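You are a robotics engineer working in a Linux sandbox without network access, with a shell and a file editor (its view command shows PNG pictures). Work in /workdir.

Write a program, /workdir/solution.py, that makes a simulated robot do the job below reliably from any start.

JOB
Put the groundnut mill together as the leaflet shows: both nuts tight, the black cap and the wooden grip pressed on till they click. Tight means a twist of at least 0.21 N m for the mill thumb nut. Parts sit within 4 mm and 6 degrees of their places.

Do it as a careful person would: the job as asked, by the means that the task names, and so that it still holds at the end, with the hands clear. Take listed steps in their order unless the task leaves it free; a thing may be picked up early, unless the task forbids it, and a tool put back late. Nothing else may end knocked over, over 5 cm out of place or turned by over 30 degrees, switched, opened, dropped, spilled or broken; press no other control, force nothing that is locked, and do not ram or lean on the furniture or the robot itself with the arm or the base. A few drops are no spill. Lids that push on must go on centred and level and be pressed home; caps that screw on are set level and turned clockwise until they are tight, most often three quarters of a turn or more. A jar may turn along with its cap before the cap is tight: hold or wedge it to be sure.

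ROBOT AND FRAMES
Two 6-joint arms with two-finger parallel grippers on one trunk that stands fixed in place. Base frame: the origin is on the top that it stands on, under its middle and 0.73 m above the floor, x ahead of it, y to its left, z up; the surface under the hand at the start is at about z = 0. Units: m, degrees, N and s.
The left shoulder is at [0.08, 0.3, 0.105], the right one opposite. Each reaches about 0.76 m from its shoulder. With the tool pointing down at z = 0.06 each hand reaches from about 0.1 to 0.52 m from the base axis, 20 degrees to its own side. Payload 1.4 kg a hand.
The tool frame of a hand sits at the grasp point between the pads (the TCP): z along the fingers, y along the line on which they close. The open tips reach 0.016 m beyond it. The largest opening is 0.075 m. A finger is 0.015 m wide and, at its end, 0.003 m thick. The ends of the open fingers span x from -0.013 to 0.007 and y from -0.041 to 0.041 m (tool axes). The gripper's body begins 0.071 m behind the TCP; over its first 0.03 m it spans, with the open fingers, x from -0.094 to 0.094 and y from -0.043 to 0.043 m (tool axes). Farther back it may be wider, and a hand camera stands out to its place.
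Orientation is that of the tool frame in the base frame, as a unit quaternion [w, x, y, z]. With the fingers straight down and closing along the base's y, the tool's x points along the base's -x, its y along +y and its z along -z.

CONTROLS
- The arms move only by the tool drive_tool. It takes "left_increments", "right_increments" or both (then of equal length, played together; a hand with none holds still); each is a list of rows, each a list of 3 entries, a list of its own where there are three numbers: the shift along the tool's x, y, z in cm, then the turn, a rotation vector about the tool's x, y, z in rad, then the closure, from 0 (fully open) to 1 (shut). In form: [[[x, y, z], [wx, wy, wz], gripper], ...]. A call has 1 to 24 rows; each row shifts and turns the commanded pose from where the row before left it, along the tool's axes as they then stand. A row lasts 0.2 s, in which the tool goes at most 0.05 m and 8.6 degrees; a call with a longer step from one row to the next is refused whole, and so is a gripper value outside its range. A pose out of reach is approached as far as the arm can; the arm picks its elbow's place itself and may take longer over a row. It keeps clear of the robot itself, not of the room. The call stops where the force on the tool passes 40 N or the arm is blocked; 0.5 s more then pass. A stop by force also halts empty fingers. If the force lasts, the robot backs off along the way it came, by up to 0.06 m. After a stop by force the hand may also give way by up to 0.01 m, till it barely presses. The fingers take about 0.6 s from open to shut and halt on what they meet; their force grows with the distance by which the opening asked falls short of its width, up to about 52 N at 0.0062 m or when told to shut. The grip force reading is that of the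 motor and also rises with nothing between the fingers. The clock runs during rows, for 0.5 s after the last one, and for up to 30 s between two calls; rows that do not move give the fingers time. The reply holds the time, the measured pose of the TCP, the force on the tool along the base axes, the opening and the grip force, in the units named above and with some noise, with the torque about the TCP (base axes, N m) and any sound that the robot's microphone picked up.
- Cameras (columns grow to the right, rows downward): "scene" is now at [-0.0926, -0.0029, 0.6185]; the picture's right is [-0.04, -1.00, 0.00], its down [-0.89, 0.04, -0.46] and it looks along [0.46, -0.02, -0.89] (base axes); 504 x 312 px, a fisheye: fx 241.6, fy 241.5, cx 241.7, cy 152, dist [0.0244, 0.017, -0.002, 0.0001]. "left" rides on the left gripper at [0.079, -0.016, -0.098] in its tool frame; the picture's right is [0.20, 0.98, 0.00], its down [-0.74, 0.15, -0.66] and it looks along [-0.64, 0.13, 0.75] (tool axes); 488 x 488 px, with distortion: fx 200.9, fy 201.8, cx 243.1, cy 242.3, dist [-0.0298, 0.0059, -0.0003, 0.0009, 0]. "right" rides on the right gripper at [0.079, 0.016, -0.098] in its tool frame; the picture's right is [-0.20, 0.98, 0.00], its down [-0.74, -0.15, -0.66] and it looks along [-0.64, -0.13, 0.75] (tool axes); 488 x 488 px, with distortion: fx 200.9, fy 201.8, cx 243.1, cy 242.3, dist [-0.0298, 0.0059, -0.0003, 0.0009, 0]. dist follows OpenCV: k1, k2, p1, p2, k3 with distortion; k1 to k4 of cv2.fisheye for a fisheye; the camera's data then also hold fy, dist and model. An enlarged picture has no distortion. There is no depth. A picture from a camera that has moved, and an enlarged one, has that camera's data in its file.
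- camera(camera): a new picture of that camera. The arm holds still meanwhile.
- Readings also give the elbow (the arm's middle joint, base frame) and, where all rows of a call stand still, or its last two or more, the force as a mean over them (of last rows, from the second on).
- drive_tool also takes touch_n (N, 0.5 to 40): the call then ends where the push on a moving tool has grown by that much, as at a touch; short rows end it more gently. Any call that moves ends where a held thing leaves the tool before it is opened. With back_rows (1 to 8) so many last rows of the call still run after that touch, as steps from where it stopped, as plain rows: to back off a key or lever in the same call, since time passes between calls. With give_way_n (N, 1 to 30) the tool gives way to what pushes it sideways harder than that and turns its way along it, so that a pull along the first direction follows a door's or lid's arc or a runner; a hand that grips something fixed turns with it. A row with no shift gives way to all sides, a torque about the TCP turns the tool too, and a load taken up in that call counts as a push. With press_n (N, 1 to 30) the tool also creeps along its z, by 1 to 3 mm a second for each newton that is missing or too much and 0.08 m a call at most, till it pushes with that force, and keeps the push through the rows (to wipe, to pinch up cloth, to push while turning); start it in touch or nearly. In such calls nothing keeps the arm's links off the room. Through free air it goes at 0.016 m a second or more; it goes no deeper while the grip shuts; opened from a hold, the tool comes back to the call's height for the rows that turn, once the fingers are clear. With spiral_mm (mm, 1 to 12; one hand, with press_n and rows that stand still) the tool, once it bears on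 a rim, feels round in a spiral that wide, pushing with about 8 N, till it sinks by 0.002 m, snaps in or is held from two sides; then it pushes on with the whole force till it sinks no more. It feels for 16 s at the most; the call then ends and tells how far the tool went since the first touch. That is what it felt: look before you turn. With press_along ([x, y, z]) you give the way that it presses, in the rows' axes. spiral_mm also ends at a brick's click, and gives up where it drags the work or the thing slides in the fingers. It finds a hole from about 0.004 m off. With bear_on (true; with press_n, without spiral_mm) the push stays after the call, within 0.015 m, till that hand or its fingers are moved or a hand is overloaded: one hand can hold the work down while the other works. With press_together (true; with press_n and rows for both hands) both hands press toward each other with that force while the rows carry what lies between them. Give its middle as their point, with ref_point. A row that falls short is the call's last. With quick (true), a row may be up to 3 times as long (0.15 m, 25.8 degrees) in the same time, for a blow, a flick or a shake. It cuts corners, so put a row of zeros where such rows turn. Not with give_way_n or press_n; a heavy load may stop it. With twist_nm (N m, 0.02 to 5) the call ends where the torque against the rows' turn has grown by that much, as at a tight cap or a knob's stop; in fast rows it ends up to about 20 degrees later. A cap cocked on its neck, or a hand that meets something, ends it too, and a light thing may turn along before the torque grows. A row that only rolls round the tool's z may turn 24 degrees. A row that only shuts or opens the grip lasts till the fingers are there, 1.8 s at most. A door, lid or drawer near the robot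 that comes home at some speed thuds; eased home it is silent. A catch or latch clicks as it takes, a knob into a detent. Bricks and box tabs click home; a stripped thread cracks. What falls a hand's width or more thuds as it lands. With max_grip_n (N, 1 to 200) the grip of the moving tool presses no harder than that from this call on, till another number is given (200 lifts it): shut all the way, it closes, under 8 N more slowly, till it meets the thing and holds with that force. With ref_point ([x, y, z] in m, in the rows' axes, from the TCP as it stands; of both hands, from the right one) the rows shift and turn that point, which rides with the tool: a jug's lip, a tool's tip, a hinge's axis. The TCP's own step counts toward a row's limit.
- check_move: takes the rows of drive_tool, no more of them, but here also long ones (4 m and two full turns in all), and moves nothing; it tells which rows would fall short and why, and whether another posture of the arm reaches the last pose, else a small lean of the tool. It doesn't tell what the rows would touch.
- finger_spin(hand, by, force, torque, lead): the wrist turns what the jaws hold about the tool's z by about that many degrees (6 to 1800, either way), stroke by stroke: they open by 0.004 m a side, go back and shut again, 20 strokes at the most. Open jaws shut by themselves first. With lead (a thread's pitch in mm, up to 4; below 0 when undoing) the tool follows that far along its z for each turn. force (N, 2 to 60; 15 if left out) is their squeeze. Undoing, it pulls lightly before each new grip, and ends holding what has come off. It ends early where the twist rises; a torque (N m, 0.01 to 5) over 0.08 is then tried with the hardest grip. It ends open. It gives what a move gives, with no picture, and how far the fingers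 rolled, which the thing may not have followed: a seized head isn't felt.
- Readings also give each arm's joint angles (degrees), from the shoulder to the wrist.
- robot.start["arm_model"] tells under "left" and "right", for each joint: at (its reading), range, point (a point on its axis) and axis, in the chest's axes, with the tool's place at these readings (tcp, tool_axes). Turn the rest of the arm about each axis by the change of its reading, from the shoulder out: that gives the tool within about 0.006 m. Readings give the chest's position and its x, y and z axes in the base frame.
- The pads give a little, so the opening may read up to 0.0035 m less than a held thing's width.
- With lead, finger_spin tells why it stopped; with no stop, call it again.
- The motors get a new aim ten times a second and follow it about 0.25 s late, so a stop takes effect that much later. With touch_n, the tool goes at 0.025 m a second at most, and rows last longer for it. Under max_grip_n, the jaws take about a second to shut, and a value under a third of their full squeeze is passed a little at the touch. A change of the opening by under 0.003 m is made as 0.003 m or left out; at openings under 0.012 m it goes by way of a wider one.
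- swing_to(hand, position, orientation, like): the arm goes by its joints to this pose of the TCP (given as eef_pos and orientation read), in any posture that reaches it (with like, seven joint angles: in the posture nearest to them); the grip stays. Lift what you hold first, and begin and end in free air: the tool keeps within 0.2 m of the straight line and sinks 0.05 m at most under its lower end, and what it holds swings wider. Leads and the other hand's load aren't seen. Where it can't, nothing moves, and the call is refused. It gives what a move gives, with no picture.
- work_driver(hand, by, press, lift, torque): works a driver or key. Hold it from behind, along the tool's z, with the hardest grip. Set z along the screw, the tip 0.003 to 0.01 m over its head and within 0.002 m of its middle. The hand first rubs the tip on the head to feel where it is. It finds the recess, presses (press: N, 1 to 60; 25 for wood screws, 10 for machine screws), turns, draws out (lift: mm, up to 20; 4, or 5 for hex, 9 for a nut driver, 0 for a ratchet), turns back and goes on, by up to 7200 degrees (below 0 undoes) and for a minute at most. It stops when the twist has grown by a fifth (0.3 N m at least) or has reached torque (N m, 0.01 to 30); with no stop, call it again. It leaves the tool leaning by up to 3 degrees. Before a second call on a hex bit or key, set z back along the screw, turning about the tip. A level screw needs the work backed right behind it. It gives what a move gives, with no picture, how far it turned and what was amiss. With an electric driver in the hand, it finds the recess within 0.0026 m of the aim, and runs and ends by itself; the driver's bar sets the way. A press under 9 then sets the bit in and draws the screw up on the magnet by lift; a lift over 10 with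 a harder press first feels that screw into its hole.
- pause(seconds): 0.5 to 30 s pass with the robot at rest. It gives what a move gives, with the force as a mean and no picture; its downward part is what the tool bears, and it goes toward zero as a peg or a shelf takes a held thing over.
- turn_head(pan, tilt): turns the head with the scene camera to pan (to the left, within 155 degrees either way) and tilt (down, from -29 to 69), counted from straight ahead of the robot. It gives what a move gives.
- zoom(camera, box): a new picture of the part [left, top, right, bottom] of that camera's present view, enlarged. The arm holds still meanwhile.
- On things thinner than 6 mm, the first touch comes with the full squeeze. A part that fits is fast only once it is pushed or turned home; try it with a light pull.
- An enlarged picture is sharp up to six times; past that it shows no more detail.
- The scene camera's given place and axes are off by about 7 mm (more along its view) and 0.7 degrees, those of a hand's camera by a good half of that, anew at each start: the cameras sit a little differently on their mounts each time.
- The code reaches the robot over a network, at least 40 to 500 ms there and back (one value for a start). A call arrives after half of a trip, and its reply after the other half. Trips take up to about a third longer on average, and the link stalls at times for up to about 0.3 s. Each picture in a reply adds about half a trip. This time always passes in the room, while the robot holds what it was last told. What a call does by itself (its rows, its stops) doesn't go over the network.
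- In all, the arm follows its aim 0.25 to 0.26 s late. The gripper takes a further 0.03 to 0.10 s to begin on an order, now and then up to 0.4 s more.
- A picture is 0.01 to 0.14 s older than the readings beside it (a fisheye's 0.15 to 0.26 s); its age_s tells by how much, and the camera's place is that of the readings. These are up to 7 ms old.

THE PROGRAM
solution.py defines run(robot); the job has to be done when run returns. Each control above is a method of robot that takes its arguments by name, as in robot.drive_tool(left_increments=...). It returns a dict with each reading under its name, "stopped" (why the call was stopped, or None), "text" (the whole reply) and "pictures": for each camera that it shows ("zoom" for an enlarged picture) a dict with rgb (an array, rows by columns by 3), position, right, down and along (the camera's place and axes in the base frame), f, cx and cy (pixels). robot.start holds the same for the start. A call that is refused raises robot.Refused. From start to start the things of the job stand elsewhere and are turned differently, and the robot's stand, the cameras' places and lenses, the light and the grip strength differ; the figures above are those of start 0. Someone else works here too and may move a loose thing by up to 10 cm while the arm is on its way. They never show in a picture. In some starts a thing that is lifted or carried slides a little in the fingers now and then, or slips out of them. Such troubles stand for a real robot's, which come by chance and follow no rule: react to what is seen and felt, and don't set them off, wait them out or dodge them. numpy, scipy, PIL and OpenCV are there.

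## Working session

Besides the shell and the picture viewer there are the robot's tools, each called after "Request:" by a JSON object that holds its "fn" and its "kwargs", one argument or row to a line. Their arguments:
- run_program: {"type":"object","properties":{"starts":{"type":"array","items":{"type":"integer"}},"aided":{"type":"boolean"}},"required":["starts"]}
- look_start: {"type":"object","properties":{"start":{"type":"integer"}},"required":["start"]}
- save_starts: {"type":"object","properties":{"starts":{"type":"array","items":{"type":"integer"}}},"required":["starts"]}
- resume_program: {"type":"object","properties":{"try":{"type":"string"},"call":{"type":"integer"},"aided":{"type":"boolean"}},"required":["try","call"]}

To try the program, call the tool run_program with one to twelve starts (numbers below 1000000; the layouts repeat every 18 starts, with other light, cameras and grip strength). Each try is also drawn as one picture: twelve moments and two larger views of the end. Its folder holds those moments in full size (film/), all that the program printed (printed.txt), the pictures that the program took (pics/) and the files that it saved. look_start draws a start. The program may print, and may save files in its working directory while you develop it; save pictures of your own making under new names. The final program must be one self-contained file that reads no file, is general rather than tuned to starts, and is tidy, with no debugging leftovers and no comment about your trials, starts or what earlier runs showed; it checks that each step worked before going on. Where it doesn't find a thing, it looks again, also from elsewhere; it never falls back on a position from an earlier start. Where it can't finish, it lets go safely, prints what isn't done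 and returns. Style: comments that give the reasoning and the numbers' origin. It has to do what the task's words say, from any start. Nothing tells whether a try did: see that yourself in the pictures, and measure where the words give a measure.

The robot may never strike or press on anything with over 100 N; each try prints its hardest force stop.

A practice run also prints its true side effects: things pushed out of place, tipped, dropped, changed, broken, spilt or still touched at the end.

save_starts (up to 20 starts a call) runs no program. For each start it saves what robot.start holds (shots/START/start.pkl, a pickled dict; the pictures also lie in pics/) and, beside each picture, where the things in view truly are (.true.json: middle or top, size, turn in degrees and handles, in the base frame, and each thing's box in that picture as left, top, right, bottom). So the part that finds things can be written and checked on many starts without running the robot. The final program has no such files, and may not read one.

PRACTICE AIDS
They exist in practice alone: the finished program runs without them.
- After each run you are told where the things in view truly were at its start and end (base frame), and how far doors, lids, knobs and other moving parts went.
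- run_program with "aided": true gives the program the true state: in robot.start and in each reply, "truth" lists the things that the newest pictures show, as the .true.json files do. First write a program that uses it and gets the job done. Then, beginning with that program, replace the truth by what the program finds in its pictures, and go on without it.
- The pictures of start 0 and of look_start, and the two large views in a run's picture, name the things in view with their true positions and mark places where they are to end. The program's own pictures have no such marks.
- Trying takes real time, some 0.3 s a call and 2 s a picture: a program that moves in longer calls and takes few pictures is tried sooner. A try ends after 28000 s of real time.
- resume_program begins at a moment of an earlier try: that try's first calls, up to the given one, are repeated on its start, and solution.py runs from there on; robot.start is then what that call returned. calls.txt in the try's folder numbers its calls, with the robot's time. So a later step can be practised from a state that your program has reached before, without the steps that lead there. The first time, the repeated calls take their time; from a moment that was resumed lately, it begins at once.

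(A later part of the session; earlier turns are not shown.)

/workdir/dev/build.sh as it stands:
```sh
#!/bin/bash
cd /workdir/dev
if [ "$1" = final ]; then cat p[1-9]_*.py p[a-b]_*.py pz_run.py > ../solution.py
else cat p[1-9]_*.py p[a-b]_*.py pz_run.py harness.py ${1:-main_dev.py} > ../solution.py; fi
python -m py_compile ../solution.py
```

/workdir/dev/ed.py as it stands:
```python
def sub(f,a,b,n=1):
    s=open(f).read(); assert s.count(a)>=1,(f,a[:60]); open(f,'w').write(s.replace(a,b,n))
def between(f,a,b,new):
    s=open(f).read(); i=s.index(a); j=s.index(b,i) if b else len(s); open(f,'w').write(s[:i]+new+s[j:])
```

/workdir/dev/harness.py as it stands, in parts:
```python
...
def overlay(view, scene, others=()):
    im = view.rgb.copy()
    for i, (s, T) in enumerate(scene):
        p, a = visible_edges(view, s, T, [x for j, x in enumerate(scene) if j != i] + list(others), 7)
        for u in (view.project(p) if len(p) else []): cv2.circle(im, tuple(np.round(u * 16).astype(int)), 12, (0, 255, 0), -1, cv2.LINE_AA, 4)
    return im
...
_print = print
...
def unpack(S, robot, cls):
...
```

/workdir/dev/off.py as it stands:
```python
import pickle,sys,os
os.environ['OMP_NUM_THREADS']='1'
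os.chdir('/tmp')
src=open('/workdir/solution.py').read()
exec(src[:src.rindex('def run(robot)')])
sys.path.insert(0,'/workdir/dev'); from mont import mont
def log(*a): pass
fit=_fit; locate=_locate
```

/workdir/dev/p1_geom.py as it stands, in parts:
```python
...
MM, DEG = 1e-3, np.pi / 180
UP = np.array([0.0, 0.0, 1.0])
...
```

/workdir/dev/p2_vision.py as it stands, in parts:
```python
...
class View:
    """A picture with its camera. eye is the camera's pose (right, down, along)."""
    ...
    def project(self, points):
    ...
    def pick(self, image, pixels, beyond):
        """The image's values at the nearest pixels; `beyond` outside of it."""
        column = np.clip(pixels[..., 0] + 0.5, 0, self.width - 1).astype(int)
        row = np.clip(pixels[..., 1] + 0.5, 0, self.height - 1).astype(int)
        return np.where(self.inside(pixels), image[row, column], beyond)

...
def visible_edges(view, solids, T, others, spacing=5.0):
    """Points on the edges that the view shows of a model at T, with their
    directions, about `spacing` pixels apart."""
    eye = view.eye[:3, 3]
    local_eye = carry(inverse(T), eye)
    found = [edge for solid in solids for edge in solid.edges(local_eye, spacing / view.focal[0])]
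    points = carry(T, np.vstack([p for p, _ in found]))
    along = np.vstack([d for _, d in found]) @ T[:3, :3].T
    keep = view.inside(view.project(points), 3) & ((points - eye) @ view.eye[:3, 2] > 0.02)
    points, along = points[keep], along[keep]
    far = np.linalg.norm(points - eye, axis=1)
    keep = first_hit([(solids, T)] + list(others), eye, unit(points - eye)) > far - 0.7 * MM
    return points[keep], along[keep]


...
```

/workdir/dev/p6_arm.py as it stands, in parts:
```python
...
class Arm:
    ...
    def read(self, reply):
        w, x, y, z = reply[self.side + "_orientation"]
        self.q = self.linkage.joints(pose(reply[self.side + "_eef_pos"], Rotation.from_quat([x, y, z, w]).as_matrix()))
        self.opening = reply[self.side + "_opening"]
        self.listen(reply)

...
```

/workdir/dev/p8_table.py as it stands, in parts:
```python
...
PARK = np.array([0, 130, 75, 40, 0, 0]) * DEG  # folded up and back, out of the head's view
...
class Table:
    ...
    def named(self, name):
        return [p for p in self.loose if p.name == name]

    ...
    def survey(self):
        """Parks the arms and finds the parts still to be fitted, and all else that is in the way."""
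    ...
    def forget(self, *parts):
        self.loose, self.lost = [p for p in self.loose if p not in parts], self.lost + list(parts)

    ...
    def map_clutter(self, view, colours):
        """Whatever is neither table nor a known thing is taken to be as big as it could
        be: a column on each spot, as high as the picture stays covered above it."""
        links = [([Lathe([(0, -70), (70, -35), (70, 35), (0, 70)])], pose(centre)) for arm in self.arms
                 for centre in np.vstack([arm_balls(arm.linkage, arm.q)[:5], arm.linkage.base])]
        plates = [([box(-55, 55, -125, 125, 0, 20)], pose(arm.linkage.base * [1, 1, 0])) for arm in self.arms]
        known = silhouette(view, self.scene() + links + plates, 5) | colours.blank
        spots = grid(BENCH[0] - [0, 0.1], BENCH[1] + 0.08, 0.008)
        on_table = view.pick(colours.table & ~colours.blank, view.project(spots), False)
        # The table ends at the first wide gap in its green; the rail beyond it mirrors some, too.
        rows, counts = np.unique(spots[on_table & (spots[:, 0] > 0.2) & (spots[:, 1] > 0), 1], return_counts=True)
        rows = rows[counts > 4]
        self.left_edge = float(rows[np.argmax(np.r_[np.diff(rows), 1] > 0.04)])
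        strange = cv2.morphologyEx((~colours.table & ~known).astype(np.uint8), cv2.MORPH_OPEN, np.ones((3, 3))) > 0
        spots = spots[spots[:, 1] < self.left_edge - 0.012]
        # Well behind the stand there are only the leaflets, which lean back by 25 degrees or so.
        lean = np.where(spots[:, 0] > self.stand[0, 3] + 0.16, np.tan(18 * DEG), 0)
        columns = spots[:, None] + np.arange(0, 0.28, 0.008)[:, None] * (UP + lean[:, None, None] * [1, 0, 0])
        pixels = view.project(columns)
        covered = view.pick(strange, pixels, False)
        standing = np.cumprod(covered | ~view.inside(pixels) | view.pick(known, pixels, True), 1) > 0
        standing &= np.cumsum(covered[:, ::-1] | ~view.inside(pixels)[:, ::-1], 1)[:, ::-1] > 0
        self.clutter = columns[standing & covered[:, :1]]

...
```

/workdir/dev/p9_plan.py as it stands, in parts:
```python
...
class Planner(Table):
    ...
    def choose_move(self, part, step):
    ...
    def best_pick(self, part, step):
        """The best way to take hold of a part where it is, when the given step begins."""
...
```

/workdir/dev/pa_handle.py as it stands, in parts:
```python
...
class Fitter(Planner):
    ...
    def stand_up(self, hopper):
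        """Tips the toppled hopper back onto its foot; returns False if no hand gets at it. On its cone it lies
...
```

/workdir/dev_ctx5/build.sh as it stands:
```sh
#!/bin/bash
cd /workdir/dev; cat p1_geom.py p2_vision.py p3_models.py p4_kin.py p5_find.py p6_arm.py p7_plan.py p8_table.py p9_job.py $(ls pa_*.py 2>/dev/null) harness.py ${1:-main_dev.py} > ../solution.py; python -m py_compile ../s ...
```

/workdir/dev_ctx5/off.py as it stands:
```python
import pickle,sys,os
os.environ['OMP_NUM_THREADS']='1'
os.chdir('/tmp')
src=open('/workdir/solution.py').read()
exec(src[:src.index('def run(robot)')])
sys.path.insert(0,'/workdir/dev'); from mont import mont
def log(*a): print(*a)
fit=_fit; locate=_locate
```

```bash
cd /workdir/runs; for f in $(grep -l "pop" */log.txt); do echo "== $f"; grep "heard\|TAKE cap\|TAKE grip\|TROUBLE the cap" $f | grep -v "thud" | cut -c1-150 | sed 's/  */ /g' | tail -12; done 2>/dev/null | head -130
```

```text
== 029_start0/log.txt
[634] === TAKE cap right merit 0.81 at [256.88 -97.45 10. ] head 50 tilt 34 -> head 60 tilt 34 pt [ 0. 0. 11.] twist 0
[682] drive r 4 [346.3 24.6 219.9] F [-3 -2 31] M [-0.07 0.04 -0.04] o 20.5 heard: snap
[695] === TAKE grip right merit 0.32 at [ 606.26 -263.44 13.41] head -24 tilt 29 -> head 170 tilt 58 pt [ 0. 0. 20.] twist 0
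[734] drive r 4 [344.2 -67.4 226.5] F [-2 -4 10] M [ 0.42 -0.16 0.01] o 23.3 heard: pop
== 036_start15/log.txt
[619] === TAKE cap left merit 0.80 at [393.03 -74.99 10.01] head -30 tilt 34 -> head -40 tilt 34 pt [ 0. 0. 11.] twist 0 skew 0 SEAT
[644] drive l 3 [403.7 76.8 211.2] F [ 0 0 27] M [ 0.04 -0.17 0. ] o 20.6 g 56 heard: snap
[671] === TAKE grip right merit 0.74 at [ 296.59 -222.79 13.42] head 9 tilt 3 -> head -10 tilt 90 pt [ 0. 0. 20.] twist 0 skew 0 SEAT
[777] drive r 1 [409.9 -34.4 217. ] F [-2 -1 1] M [ 0. 0.08 -0.05] o 70.4 g 56 heard: snap, pop
[781] drive r 1 [409.3 -34.1 217.7] F [ 4 2 -2] M [0.03 0.03 0. ] o 75.0 g 0 heard: snap
[786] === TAKE cap left merit 0.55 at [403.62 73.02 214.5 ] head -40 tilt 34 -> head -40 tilt 34 pt [ 0. 0. 11.] twist 0 skew 0 SEAT
[823] TROUBLE the cap does not click 
[825] === TAKE cap left merit 0.54 at [403.62 73.02 214.5 ] head -30 tilt 34 -> head -30 tilt 34 pt [ 0. 0. 11.] twist 0 skew 0 SEAT
[859] TROUBLE the cap does not click 
[860] === TAKE cap left merit 0.54 at [403.62 73.02 214.5 ] head -30 tilt 34 -> head -30 tilt 34 pt [ 0. 0. 11.] twist 0 skew 0 SEAT
[897] TROUBLE the cap does not click 
== 038_start29/log.txt
[666] === TAKE grip right merit 0.77 at [240.77 -36.63 13.38] head 160 tilt 29 -> head -21 tilt 58 pt [ 0. 0. 20.] twist 0 skew 0 SEAT
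[700] === TAKE grip right merit 0.81 at [243.42 -32.86 13.37] head 168 tilt 29 -> head -21 tilt 58 pt [ 0. 0. 20.] twist 0 skew 0 SEAT
[740] drive r 4 [404.2 -66. 252.6] F [1 1 4] M [-0.07 0.1 0.12] o 26.0 g 57 heard: pop
[781] === TAKE grip right merit 0.98 at [405.62 -87.9 237.38] head 19 tilt 58 -> head 19 tilt 58 pt [ 0. 0. 20.] twist 0 skew 0 SEAT
[786] drive r 24 {'touch_n': 10} [434.3 -65.7 220.5] F [-1 -2 -2] M [ 0.07 -0.08 0.01] o 41.8 g 0 24 (right hand): the force on the tool changed b
[840] drive r 1 [388.4 -85.9 231.9] F [-1 -3 1] M [-0.13 -0.01 0.08] o 70.2 g 58 heard: snap
[845] === TAKE cap left merit 0.61 at [406.46 6.09 214.5 ] head -41 tilt 39 -> head -41 tilt 39 pt [ 0. 0. 11.] twist 0 skew 0 SEAT
[920] === TAKE cap left merit 0.58 at [406.46 6.09 214.5 ] head -51 tilt 39 -> head -51 tilt 39 pt [ 0. 0. 11.] twist 0 skew 0 SEAT
[939] drive l 3 [398. 14.2 222.4] F [ 0 1 28] M [ 0.2 0.29 -0.01] o 20.9 g 58 heard: snap
[982] === TAKE cap left merit 0.60 at [406.46 6.09 214.5 ] head -51 tilt 39 -> head -51 tilt 39 pt [ 0. 0. 11.] twist 0 skew 0 SEAT
[1060] === TAKE cap left merit 0.63 at [406.46 6.09 214.5 ] head -41 tilt 39 -> head -41 tilt 39 pt [ 0. 0. 11.] twist 0 skew 0 SEAT
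[1133] === TAKE cap left merit 0.65 at [406.46 6.09 214.5 ] head -41 tilt 39 -> head -41 tilt 39 pt [ 0. 0. 11.] twist 0 skew 0 SEAT
== 038_start31/log.txt
[570] === TAKE cap left merit 0.82 at [ 298.36 -212.25 10. ] head -70 tilt 34 -> head -31 tilt 34 pt [ 0. 0. 11.] twist 0 skew 0 SEAT
[615] drive l 3 [402.4 117.9 227.5] F [-3 1 20] M [0.15 0.21 0.08] o 20.7 g 53 heard: snap
[649] === TAKE grip left merit 0.73 at [265.7 -91.56 13.36] head -99 tilt 11 -> head -21 tilt 98 pt [ 0. 0. 20.] twist 0 skew 0 SEAT
[725] drive r 1 [432. 18.2 206.4] F [-4 -2 2] M [-0.13 0.07 -0.03] o 70.7 g 53 heard: snap
[728] drive r 3 [429.4 17.3 206.1] F [ 7 4 -1] M [ 0.11 0.15 -0.1 ] o 70.7 g 53 heard: pop
[729] drive r 1 [427. 17.5 204.5] F [2 1 1] M [-0.06 0.04 -0.02] o 75.1 g 0 heard: snap
== 040_start29/log.txt
[666] === TAKE grip right merit 0.75 at [240.77 -36.63 13.38] head 160 tilt 29 -> head -21 tilt 58 pt [ 0. 0. 20.] twist 0 skew 0 SEAT
[754] drive r 1 [385.5 -84.4 234.9] F [-3 -1 -1] M [ 0.01 -0.08 -0.04] o 70.6 g 57 heard: snap, pop
[758] drive r 1 [383.9 -83.7 234.8] F [ 5 1 -1] M [-0.01 -0.03 0.01] o 75.0 g 0 heard: snap
== 042_start53/log.txt
[675] === TAKE cap left merit 0.74 at [ 411.59 -110.48 10. ] head -50 tilt 39 -> head 10 tilt 39 pt [ 0. 0. 11.] twist 0 skew 0 SEAT
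[705] drive l 3 [404.1 70.3 218.9] F [-3 1 22] M [0.12 0.08 0.06] o 20.8 g 52 heard: snap
[746] === TAKE grip right merit 0.73 at [ 247.87 -150.74 13.38] head -8 tilt 13 -> head -20 tilt 74 pt [ 0. 0. 20.] twist 0 skew 0 SEAT
[778] drive r 4 [411.7 -30.2 248.9] F [-1 0 3] M [ 0.03 -0.04 0.01] o 26.6 g 51 heard: pop
[940] drive r 1 [435.2 -29.3 211.6] F [-5 -3 0] M [ 0.02 -0.07 -0.03] o 70.5 g 52 heard: snap
[955] === TAKE cap left merit 0.41 at [409.88 74.29 214.5 ] head -10 tilt 39 -> head -10 tilt 39 pt [ 0. 0. 11.] twist 0 skew 0 SEAT
[979] drive l 3 [402.6 72.4 210.2] F [-1 -1 26] M [ 0.2 -0.19 0.1 ] o 20.6 g 51 heard: snap
== 046_start60/log.txt
[654] === TAKE cap right merit 0.38 at [ 416.78 -220.07 10.01] head 10 tilt 43 -> head 50 tilt 43 pt [ 0. 0. 11.] twist 0 skew 0 SEAT
[700] drive r 3 [403.9 62.9 211. ] F [-4 -4 16] M [ 0.11 -0.16 0.05] o 20.9 g 58 heard: snap
[727] === TAKE grip right merit 0.75 at [109.44 -98.94 13.57] head 78 tilt 5 -> head 40 tilt 82 pt [ 0. 0. 20.] twist 0 skew 0 SEAT
[808] drive r 1 [408.5 -29.9 214.4] F [-1 -1 -3] M [-0.01 -0.09 0.02] o 70.6 g 58 heard: snap
[818] drive r 3 [412.9 -29.7 213.7] F [-8 -3 1] M [-0.09 0.12 0.09] o 70.6 g 58 heard: pop
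[819] drive r 1 [412.6 -29.7 213.6] F [-5 -1 0] M [ 0. -0.01 -0.01] o 74.9 g 0 heard: snap
== 046_start68/log.txt
[826] === TAKE cap left merit 0.79 at [330.05 87.36 10. ] head -40 tilt 34 -> head 9 tilt 34 pt [ 0. 0. 11.] twist 0 skew 0 SEAT
[852] drive l 3 [402.3 270.4 219.4] F [-4 0 12] M [ 0. 0.08 -0.05] o 20.7 g 60 heard: snap
[901] === TAKE grip right merit 0.46 at [612.73 -69.29 13.54] head 63 tilt 47 -> head 30 tilt 43 pt [ 0. 0. 20.] twist 0 skew 18 [205.79 -23.98]
[923] === TAKE grip left merit 0.87 at [230. -10. 13.57] head 30 tilt 29 -> head -11 tilt 58 pt [ 0. 0. 20.] twist 0 skew 0 SEAT
[1003] drive r 1 [413.2 167.4 214.4] F [-2 -3 2] M [-0.04 0.11 0.03] o 70.3 g 60 heard: snap
[1012] drive r 3 [420.3 167.8 213.9] F [ -8 -10 2] M [-0.04 0.16 0.2 ] o 70.3 g 60 heard: pop
[1013] drive r 1 [419.5 167.8 214.6] F [-1 0 0] M [ 0. -0.02 0. ] o 75.1 g 0 heard: snap
== 050_start58/log.txt
[571] === TAKE cap left merit 0.84 at [ 174.66 -226.25 10. ] head -80 tilt 28 -> head -50 tilt 28 pt [ 0. 0. 11.] twist 0 skew 0 SEAT
[607] drive l 3 [346.4 10. 225.4] F [-1 1 23] M [ 0.26 0.21 -0.06] o 20.7 g 58 heard: snap
[643] === TAKE grip right merit 0.58 at [466.16 -71.64 13.58] head 42 tilt 29 -> head 160 tilt 58 pt [ 0. 0. 20.] twist 0 skew 0 SEAT
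[668] === TAKE grip left merit -0.22 at [468.56 -75.32 13.56] head 72 tilt 21 -> head -0 tilt 74 pt [ 0. 0. 20.] twist 0 skew 32 SEAT
[727] drive l 4 [345. -87.4 271.8] F [-2 9 -6] M [-0.05 -0.07 0.06] o 27.0 g 58 heard: pop
[809] drive r 1 [362.1 -87.5 220.4] F [ 0 1 -1] M [-0.14 0.02 0. ] o 70.8 g 58 heard: snap
[860] === TAKE cap left merit 0.57 at [346. 18.7 214.5] head -50 tilt 34 -> head -50 tilt 34 pt [ 0. 0. 11.] twist 0 skew 0 SEAT
[885] drive l 3 [343.6 11.4 223.2] F [-1 2 28] M [ 0.13 0.27 -0.01] o 20.9 g 58 heard: snap
== 050_start73/log.txt
[644] === TAKE cap left merit 0.73 at [ 234.46 -289.86 10.01] head -80 tilt 43 -> head -40 tilt 43 pt [ 0. 0. 11.] twist 0 skew 0 SEAT
[680] drive l 3 [346.5 21.3 218.7] F [-1 1 26] M [ 0.19 -0.16 0.06] o 20.9 g 55 heard: snap
[711] === TAKE grip right merit 0.78 at [ 362.23 -194.23 13.56] head -0 tilt 3 -> head -10 tilt 90 pt [ 0. 0. 20.] twist 0 skew 0 SEAT
[756] drive r 2 [348.5 -73.1 254.2] F [ 2 -1 3] M [-0.03 -0.01 0.05] o 23.7 g 55 heard: pop
[757] drive r 1 [348.9 -71.6 250.7] F [ 0 4 -1] M [ 0.03 -0.04 0.07] o 23.7 g 55 heard: snap
[816] drive r 1 [353.5 -88.1 219.7] F [-4 -2 0] M [-0.09 -0.06 -0.04] o 71.0 g 55 heard: snap
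== 050_start74/log.txt
[625] === TAKE cap left merit 0.80 at [ 299.7 -124.68 10. ] head -60 tilt 34 -> head -30 tilt 34 pt [ 0. 0. 11.] twist 0 skew 0 SEAT
[666] drive l 3 [400.9 81.1 206.3] F [ 2 2 30] M [ 0.12 -0.27 0.05] o 20.7 g 56 heard: snap
[696] === TAKE grip left merit 0.41 at [ 89.59 -133.37 13.58] head -179 tilt 22 -> head -10 tilt 106 pt [ 0. 0. 20.] twist 0 skew 0 SEAT
[810] drive r 1 [384.7 -35.9 244.7] F [-2 -1 -2] M [ 0.01 -0.12 -0.01] o 70.6 g 56 heard: snap, pop
[811] drive r 1 [384.6 -36. 245. ] F [ 0 0 -2] M [ 0.02 -0.04 0. ] o 75.1 g 0 heard: snap
== 057_start142/log.txt
[1190] === TAKE cap left merit 0.63 at [404.31 267.94 214.5 ] head 10 tilt 34 -> head 10 tilt 34 pt [ 0. 0. 11.] twist 0 skew 0 SEAT
[1229] === TAKE cap left merit 0.63 at [404.31 267.94 214.5 ] head 10 tilt 34 -> head 10 tilt 34 pt [ 0. 0. 11.] twist 0 skew 0 SEAT
[1291] === TAKE cap left merit 0.59 at [404.31 267.94 214.5 ] head 10 tilt 34 -> head 10 tilt 34 pt [ 0. 0. 11.] twist 0 skew 0 SEAT
[1329] TROUBLE the cap does not click 
[1333] === TAKE cap left merit 0.62 at [404.31 267.94 214.5 ] head 10 tilt 34 -> head 10 tilt 34 pt [ 0. 0. 11.] twist 0 skew 0 SEAT
[1397] === TAKE cap left merit 0.63 at [404.31 267.94 214.5 ] head 10 tilt 34 -> head 10 tilt 34 pt [ 0. 0. 11.] twist 0 skew 0 SEAT
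[1435] === TAKE cap left merit 0.60 at [404.31 267.94 214.5 ] head 10 tilt 34 -> head 10 tilt 34 pt [ 0. 0. 11.] twist 0 skew 0 SEAT
[1472] TROUBLE the cap does not click 
[1476] === TAKE cap left merit 0.59 at [404.31 267.94 214.5 ] head 10 tilt 34 -> head 10 tilt 34 pt [ 0. 0. 11.] twist 0 skew 0 SEAT
[1538] === TAKE cap left merit 0.62 at [404.31 267.94 214.5 ] head 10 tilt 34 -> head 10 tilt 34 pt [ 0. 0. 11.] twist 0 skew 0 SEAT
[1584] === TAKE cap left merit 0.60 at [404.31 267.94 214.5 ] head 30 tilt 39 -> head 30 tilt 39 pt [ 0. 0. 11.] twist 0 skew 0 SEAT
[1623] TROUBLE the cap does not click 
```

```bash
cd /workdir/dev; grep "see_hold cap" ../runs/057_start142/log.txt | awk -F'[][]' '$2>660 && $2<1060' | cut -c1-120; cd ../runs/057_start142; ls | grep -E "f0(67[0-9]|9[1-3][0-9])" | tr '\n' ' '; cat /tmp/mm.py; cat /workdir/dev/pic
```

```text
[663]     see_hold cap sup 0.53 d [-0.05  0.17  0.22] r [-0.1   0.68  0.1 ]
[667]     see_hold cap sup 0.55 d [0.1  0.25 0.04] r [-0.09  0.49  0.09]
[670]     see_hold cap sup 0.48 d [0.   0.11 0.39] r [ 0.07  0.3  -0.07]
[672]     see_hold cap sup 0.48 d [0.61 0.41 0.22] r [ 0.18  0.15 -0.18]
[917]     see_hold cap sup 0.51 d [-0.08  0.29  0.32] r [-0.06  0.02  0.05]
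[919]     see_hold cap sup 0.49 d [-0.12  0.36  0.34] r [-0.17 -0.19  0.14]
[928]     see_hold cap sup 0.49 d [-0.02  0.39  0.11] r [-0.15  0.77  0.12]
[933]     see_hold cap sup 0.50 d [-0.25  0.37 -0.08] r [-0.11  1.    0.09]
[937]     see_hold cap sup 0.48 d [-0.33  0.35  0.06] r [-0.24  0.43  0.2 ]
[955]     see_hold cap sup 0.54 d [-0.23  0.23  0.46] r [ 0.15  0.14 -0.1 ]
[957]     see_hold cap sup 0.53 d [-0.24  0.1   0.34] r [ 0.02 -0.31 -0.01]
[966]     see_hold cap sup 0.47 d [-0.44  0.14 -0.02] r [ 0.09  0.48 -0.06]
[971]     see_hold cap sup 0.53 d [-0.47  0.08 -0.02] r [-0.15  0.41  0.1 ]
[975]     see_hold cap sup 0.57 d [-0.62  0.08 -0.13] r [-0.03  0.36  0.02]
[994]     see_hold cap sup 0.42 d [0.17 0.05 0.19] r [ 0.17  0.55 -0.16]
[994]     see_hold cap sup 0.41 d [ 1.62  0.68 -1.66] r [ 0.07  1.14 -0.06]
[996]     see_hold cap sup 0.43 d [ 0.7   0.18 -0.2 ] r [-0.01  0.95  0.01]
[996]     see_hold cap sup 0.45 d [ 2.19  0.32 -2.52] r [-0.08  0.84  0.08]
[1005]     see_hold cap sup 0.40 d [0.2  0.08 0.05] r [-0.13  1.02  0.13]
[1005]     see_hold cap sup 0.41 d [ 1.27  0.45 -2.1 ] r [-0.14  0.95  0.13]
[1011]     see_hold cap sup 0.40 d [0.82 0.26 0.75] r [-0.02 -1.7   0.02]
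[1011]     see_hold cap sup 0.33 d [0.63 0.34 1.81] r [-0.09 -1.32  0.09]
[1016]     see_hold cap sup 0.46 d [ 0.02  0.34 -0.07] r [-0.37 -0.63  0.34]
[1037]     see_hold cap sup 0.53 d [0.3  0.59 0.3 ] r [-0.54  0.94  0.37]
[1039]     see_hold cap sup 0.51 d [-0.04  0.23  0.61] r [-0.33  0.17  0.22]
[1048]     see_hold cap sup 0.50 d [-0.03  0.27  0.36] r [-0.42  1.04  0.29]
[1054]     see_hold cap sup 0.50 d [-0.05  0.26  0.34] r [-0.28  1.05  0.19]
[1059]     see_hold cap sup 0.50 d [-1.04  0.25 -0.64] r [ 0.11  1.35 -0.08]
f0670_second_eye_stand.jpg f0670_see_hold_cap.jpg f0670_see_lean_peg.jpg f0672_get_bearings_stand.jpg f0672_see_hold_cap.jpg f0910_get_bearings_stand.jpg f0911_sight_cap.jpg f0913_get_bearings_stand.jpg f0914_sight_cap.jpg f0917_get_bearings_stand.jpg f0917_see_hold_cap.jpg f0919_get_bearings_stand.jpg f0919_see_hold_cap.jpg f0928_get_bearings_stand.jpg f0928_see_hold_cap.jpg f0933_get_bearings_stand.jpg f0933_see_hold_cap.jpg f0937_get_bearings_stand.jpg f0937_see_hold_cap.jpg import sys,glob,cv2
sys.path.insert(0,'/workdir/dev'); from mont import mont
d=sys.argv[1]; a,b=int(sys.argv[2]),int(sys.argv[3]); step=int(sys.argv[4]) if len(sys.argv)>4 else 1
fs=[f for f in sorted(glob.glob(f'/workdir/runs/{d}/pics/*.png'),key=lambda f:int(f.split('/')[-1].split('_')[0])) if a<=int(f.split('/')[-1].split('_')[0])<=b][::step]
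mont([cv2.imread(f)[...,::-1] for f in fs],int(sys.argv[5]) if len(sys.argv)>5 else 4,int(sys.argv[6]) if len(sys.argv)>6 else 330,'/tmp/m.png',[f.split('/')[-1][:-4] for f in fs]); print(len(fs))
#!/usr/bin/env python
# pic RUN size cols pattern...
import sys,glob,cv2
sys.path.insert(0,'/workdir/dev'); from mont import mont
d=sorted(glob.glob('/workdir/runs/'+sys.argv[1]+'*'))[0]
fs=[f for p in sys.argv[4:] for f in sorted(glob.glob(d+'/'+p+'*'))]
mont([cv2.imread(f)[...,::-1] for f in fs],int(sys.argv[3]),int(sys.argv[2]),'/tmp/m.png',[f.split('/')[-1][:-4] for f in fs]); print(len(fs))
```

```bash
cd /workdir/dev; ./pic 057_start142 480 3 f0672_see_hold f0914_sight f0919_see_hold f0928_see_hold f0933_see_hold f0681_inspect; ls ../runs/057_start142/pics | awk -F_ '$1>=940 && $1<=944'
```

```text
6
941_zoom.json
941_zoom.png
942_zoom.json
942_zoom.png
944_zoom.json
944_zoom.png
```

View /tmp/m.png

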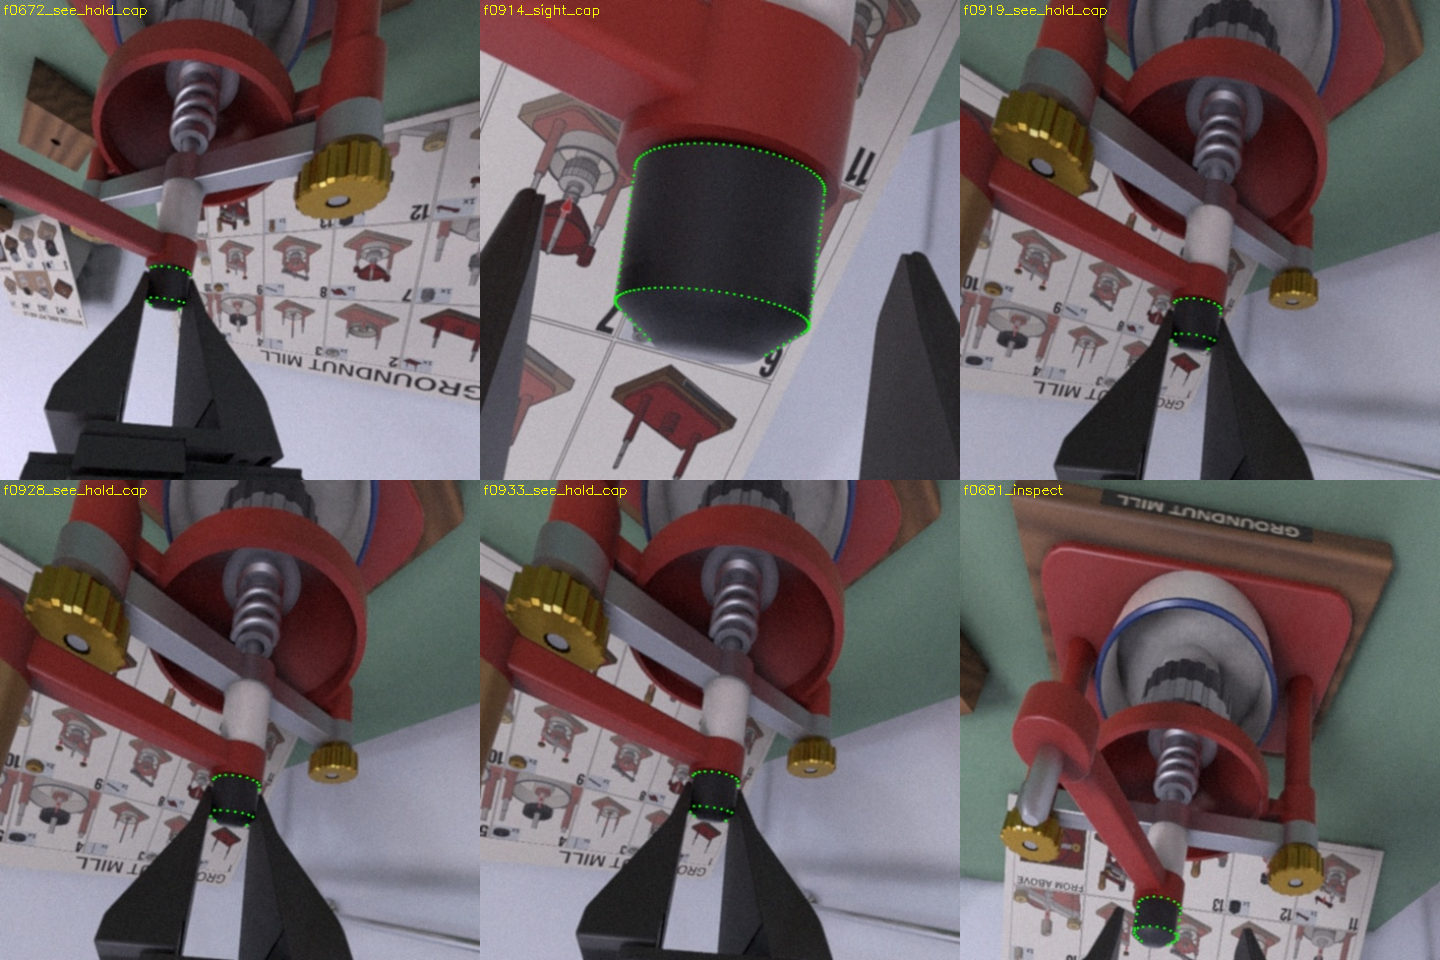

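```bash
cd /workdir/runs; cat */log.txt | grep -o "heard:\? .*" | sed 's/heard:\? *//' | cut -c1-40 | sort | uniq -c | sort -rn | head -20; for f in 036_start15 038_start29 038_start31 040_start29 042_start53 046_start60 046_start68 050_start58 050_start73 050_start74 057_start13[2-9] 057_start14[1-3]; do echo "$f: $(grep HANDLE $f/log.txt | sed 's/  */ /g' | awk -F'[][]' '{split($6,a," "); printf "%s:%s/%s ", $2, a[2], substr($9,length($9))}' | tr ' ' '\n' | awk 'NR%3==1{printf "%s ", $0} {l=p; p=$0} END{print p}' | tail -c 170)"; done
```

```text
    178 snap
      9 pop
      5 thud
      3 snap, pop
      2 snap hardest press of base, trunk or arm
      1 thud, thud
      1 thud stops so far: 1, the hardest at 48 
      1 thud 
      1 pop 
036_start15: 652:1.67/2 737:3.06/3 761:2.92/3 773:2.5/3 786:2.65/2 786:2.65/2
038_start29: 24:5.69/5 836:5.38/5 884:3.37/5 898:5.42/5 907:5.4/5 945:1.42/3 963:3.27/3 972:3.24/3 1028:3.05/3 1040:2.67/3 1049:3.09/3 1105:3.47/3 1117:3.14/3 1130:3.26/3 1130:3.26/3
038_start31: 623:1.87/3 649:2.3/3 700:3.05/3 712:2.73/3 721:2.74/3 734:3.19/3 755:3.61/3
040_start29: 631:2.96/3 666:2.42/3 722:4.26/3 735:3.16/3 744:2.96/3 753:3.47/3 764:4.22/4
042_start53: 713:3.68/3 917:5.78/5 929:5.67/5 938:5.56/5 948:5.26/5 985:2.46/3
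046_start60: 708:1.71/2 783:3.07/2 797:2.85/2 806:2.09/2 817:2.33/2 825:2.2/2
046_start68: 860:1.33/2 923:2.22/2 982:2.79/3 995:2.81/3 1005:2.6/2 1019:2.14/2 1043:2.38/2
050_start58: 615:1.59/3 757:3.41/5 771:5.44/5 783:5.3/5 792:5.49/5 801:6.1/5 816:6.17/5 891:1.43/2 891:1.43/2
050_start73: 688:3.74/3 782:4.33/4 799:5.05/4 808:4.98/4 823:4.56/4 845:4.35/4
050_start74: 674:3.64/3 768:1.27/3 784:3.32/3 793:3.26/3 802:2.97/3 817:2.95/3 861:2.91/3
057_start132: 701:2.06/3 767:3.09/3 781:2.93/3 790:2.69/3 821:2.8/3 821:2.8/3
057_start133: 726:3.27/3 808:3.36/3 821:3.14/3 830:3.17/3 842:2.91/3
057_start134: 682:3.05/2 757:2.61/2 772:2.64/2 781:2.47/2 815:3.58/2 815:3.58/2
057_start135: 625:2.21/2 708:2.52/2 721:2.6/2 730:3.02/2 761:2.64/2
057_start136: 664:1.71/2 755:2.8/2 769:2.46/2 779:2.49/2 794:2.56/3 815:2.75/3
057_start137: 640:2.16/2 718:2.61/2 730:2.88/2 739:2.77/2 770:2.6/2 837:2.65/2 858:2.64/2
057_start138: 706:3.81/3 778:2.91/3 792:3.42/3 804:2.38/2 835:3./3 835:3./3
057_start139: 627:2.22/2 709:3.38/2 723:2.32/2 733:2.51/2 745:2.31/1 780:2.77/2 780:2.77/2
057_start141: 763:1.58/2 828:2.37/2 845:2.69/2 854:2.31/2 906:2.78/2 906:2.78/2
057_start142: 684:2.45/3 852:3.9/4 869:4.18/4 879:4.75/4 888:4.49/4 903:4.2/4 1022:3.77/4 1129:3.82/4 1229:3.82/4 1333:3.93/4 1435:3.54/3 1538:3.65/4 1584:3.8/4
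057_start143: 669:3.28/3 769:3.05/3 783:3.06/3 795:3.25/3 804:2.89/2 813:2.8/3 823:2.97/3
```

```bash
cd /workdir/dev; cat main_x.py; ls ../runs/057_start140/head*; cat > t125.py <<'EOF'
exec(open('/workdir/dev/off.py').read())
import time
class R: pass
def load():
    J=unpack(pickle.load(open('/workdir/runs/057_start140/state_5.pkl','rb')),R(),Assembler)
    for arm in J.arms: arm.q=PARK.copy()
    d=pickle.load(open('/workdir/runs/057_start140/head0249.pkl','rb'))
    v=View(dict(rgb=d['rgb'],f=d['focal'][0],cx=d['centre'][0],cy=d['centre'][1],position=d['eye'][:3,3],right=d['eye'][:3,0],down=d['eye'][:3,1],along=d['eye'][:3,2]),d['eye'])
    J.head_view=lambda:v; J.forget(*J.named('hopper')); J.survey()
    return J,v,d
if __name__=='__main__':
    J,v,d=load(); h=J.named('hopper')[0]
    _print(J.left_edge,h.middle,h.T,[t for t in d['truth'] if 'hopper' in t['name']],J.arms[0].drift,J.arms[0].linkage.base)
    im=overlay(v,[(h.kind.solids,h.T)]); 
    for u in v.project(J.clutter): cv2.circle(im,tuple(int(x) for x in u),1,(255,0,255),-1)
    cv2.imwrite('/tmp/m.png',im[...,::-1])
    near=J.clutter[np.linalg.norm((J.clutter-h.middle)[:,:2],axis=1)<0.15]; _print(len(near),near.min(0) if len(near) else 0,near.max(0) if len(near) else 0)
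    pickle.dump(h.T,open('/tmp/hop140.pkl','wb'))
EOF
python t125.py
```

```text
import glob
def run(robot):
    robot = Spy(robot)
    try:
        # the saved state whose call has this time
        now = robot.start['time_s']; found = []
        for d in sorted(glob.glob('/workdir/runs/04[1-9]_*') + glob.glob('/workdir/runs/05*')):
            if not os.path.exists(d + '/calls.txt') or not os.path.exists(d + '/log.txt'): continue
            times = {int(l.split()[0]): float(l.split()[1]) for l in open(d + '/calls.txt') if l.split()[0].isdigit()}
            for l in open(d + '/log.txt'):
                if '#### saved' in l:
                    n = int(l[1:l.index(']')])
                    if n in times and abs(times[n] - now) < 3:
                        S = pickle.load(open(f"{d}/state_{l.split()[3]}.pkl", 'rb')); k = Linkage.__new__(Linkage); k.__dict__.update(S['links'][0])
                        err = sum(length(Linkage.tool(type('L', (Linkage,), {'__init__': lambda s, d: s.__dict__.update(d)})(L), a['q'])[:3, 3] - robot.start[a['side'] + '_eef_pos']) for L, a in zip(S['links'], S['arms']))
                        found.append((err, f"{d}/state_{l.split()[3]}.pkl"))
        path = min(found)[1]; print(path[14:], end=' ')
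        job = resume(robot, path, Assembler)
        for step in range(len(job.fitted), int(os.environ.get('LAST', 13))):
            job.do_step(step); save(job, step + 1)
        for arm in job.arms: job.park(arm)
        print('DONE')
    except Exception:
        log(traceback.format_exc()); print('FAILED', traceback.format_exc()[-300:])
../runs/057_start140/head0014.pkl
../runs/057_start140/head0071.pkl
../runs/057_start140/head0077.pkl
../runs/057_start140/head0080.pkl
../runs/057_start140/head0083.pkl
../runs/057_start140/head0136.pkl
../runs/057_start140/head0140.pkl
../runs/057_start140/head0143.pkl
../runs/057_start140/head0173.pkl
../runs/057_start140/head0178.pkl
../runs/057_start140/head0181.pkl
../runs/057_start140/head0203.pkl
../runs/057_start140/head0209.pkl
../runs/057_start140/head0212.pkl
../runs/057_start140/head0229.pkl
../runs/057_start140/head0249.pkl
../runs/057_start140/head0258.pkl
../runs/057_start140/head0265.pkl
../runs/057_start140/head0272.pkl
../runs/057_start140/head0324.pkl
../runs/057_start140/head0371.pkl
../runs/057_start140/head0417.pkl
../runs/057_start140/head0465.pkl
../runs/057_start140/head0515.pkl
../runs/057_start140/head0565.pkl
0.602000000000001 [0.18 0.58 0.03] [[-0.9  -0.18  0.39  0.17]
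 [ 0.41 -0.64  0.65  0.57]
 [ 0.13  0.75  0.65  0.02]
 [ 0.    0.    0.    1.  ]] [{'name': 'mill hopper', 'centre': [0.17, 0.58, 0.036], 'size': [0.166, 0.106, 0.052], 'yaw': 160.0, 'tilt': 52, 'foot_top_z': [-0.038, 0.109]}] [0.01 0.   0.  ] [0.06 0.3  0.06]
35 [0.22 0.57 0.  ] [0.22 0.57 0.27]
```

View /tmp/m.png

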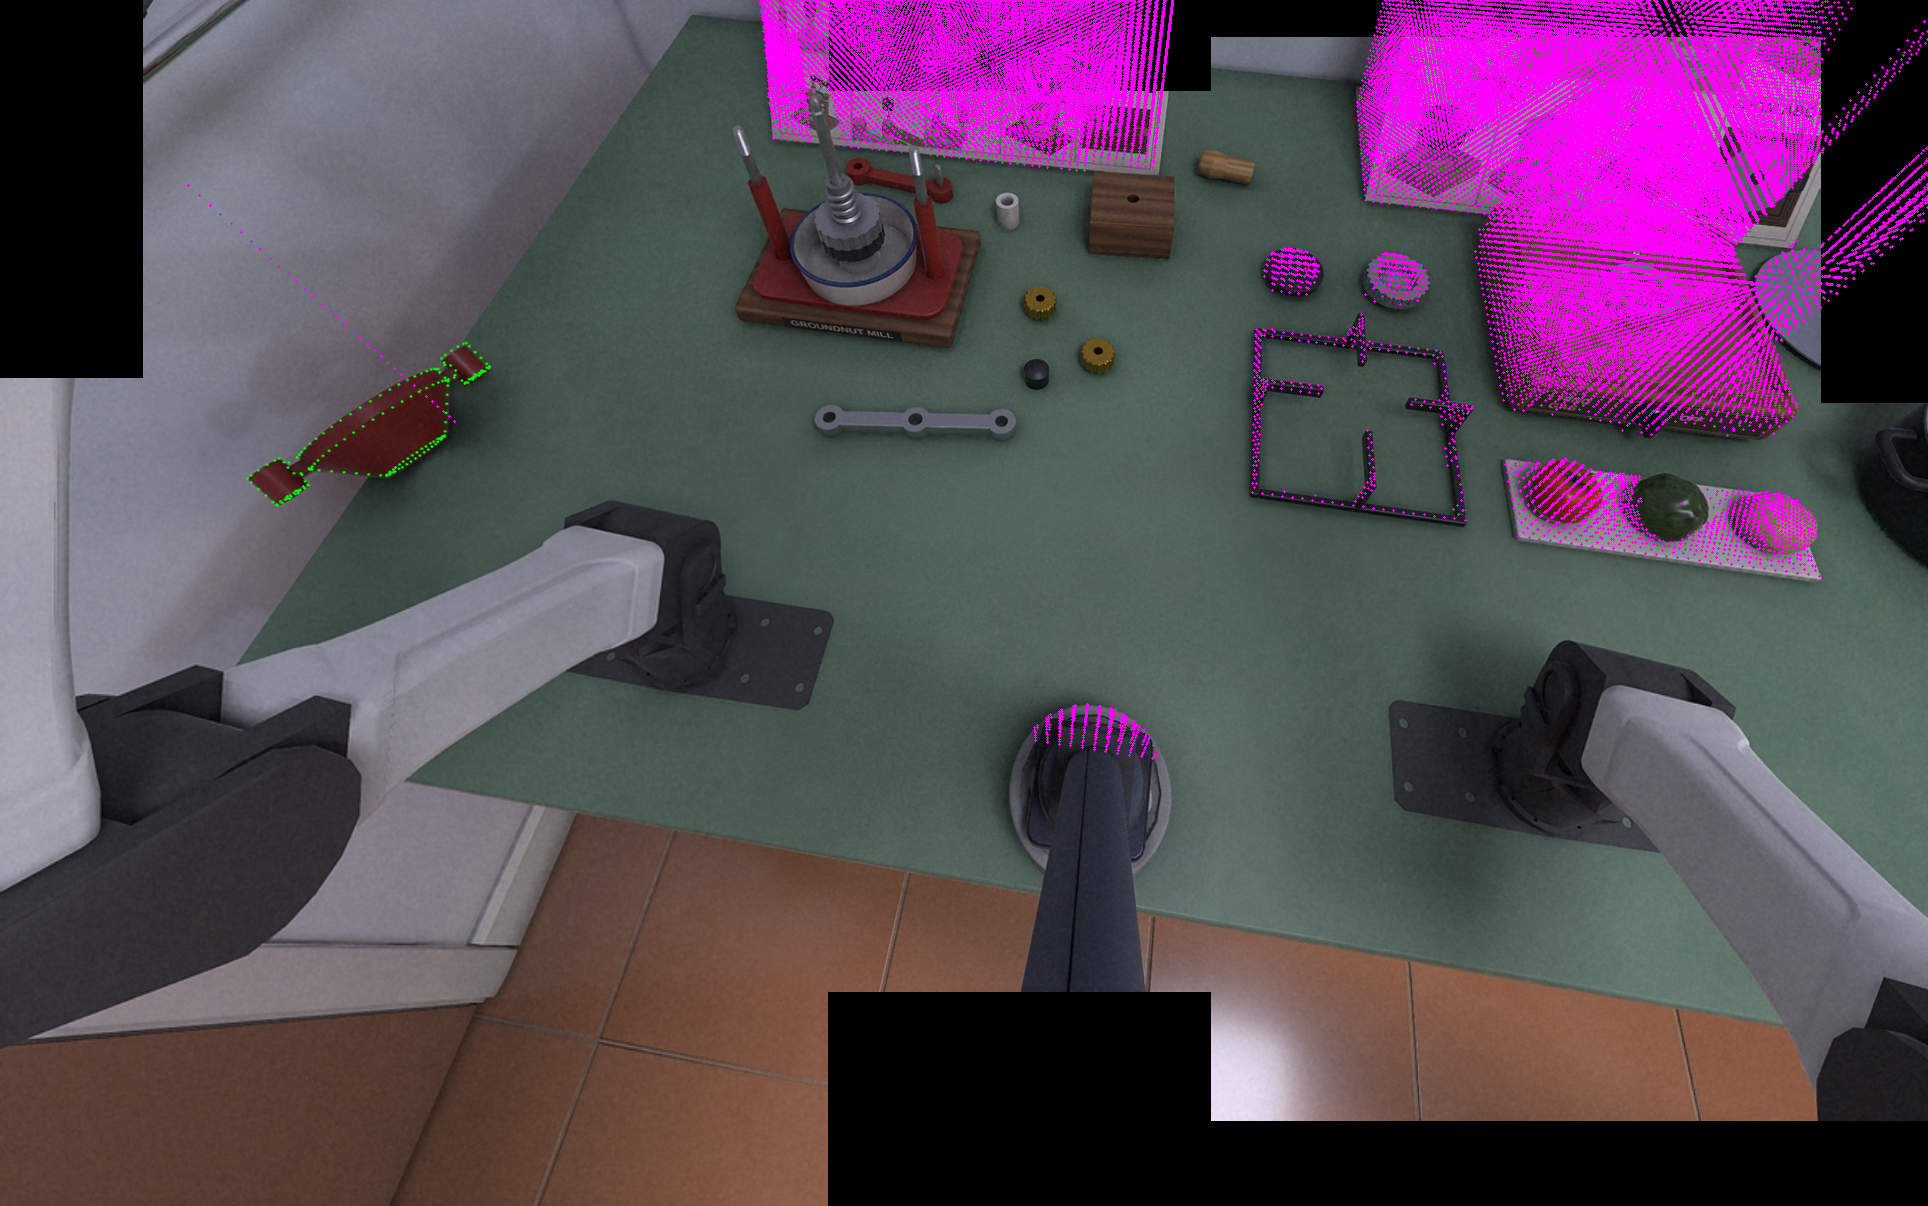

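```bash
cd /workdir/dev; cat > /tmp/e.py <<'EOF'
from ed import *
sub('p8_table.py','''        covered = view.pick(strange, pixels, False)
''','''        eye = view.eye[:3, 3]
        beyond = eye[1] + (columns[..., 1] - eye[1]) * eye[2] / (eye[2] - columns[..., 2]) > self.left_edge
        covered = view.pick(strange, pixels, False) & ~(beyond & (lean[:, None] == 0))  # that is only the wall
''')
EOF
PYTHONPATH=. python /tmp/e.py && ./build.sh; cat > t126.py <<'EOF'
exec(open('/workdir/dev/t125.py').read().split("if __name__")[0])
f = lambda T: 'h%.0f t%.0f' % (np.arctan2(-T[0, 1], T[1, 1]) / DEG, np.arccos(-T[2, 2]) / DEG)
J,v,d=load(); h=J.named('hopper')[0]
near=J.clutter[np.linalg.norm((J.clutter-h.middle)[:,:2],axis=1)<0.15]; _print(near)
class Stop(Exception): pass
def cn(arm,part,tool,*a): _print('STAND UP',arm.side,f(part.T@tool)); raise Stop
J.come_near=cn
for dar in (0,0.15,0.3):
    J.daring=dar
    try: _print(dar,J.stand_up(h))
    except Stop: pass
    _print(' best pick %.2f'%J.best_pick(h,0).merit)
    try:
        m=J.choose_move(h,5); _print(m.merit,f(m.source@m.grasp.start),m.seat,m.target[:3,3],m.target[2,2])
    except Trouble as e: _print(e)
EOF
python t126.py
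```

```text
[[0.22 0.57 0.  ]]
0 False
 best pick -6.07
no arm can bring the hopper from where it lies
0.15 False
 best pick -5.92
no arm can bring the hopper from where it lies
STAND UP left h75 t30
 best pick -5.77
no arm can bring the hopper from where it lies
```

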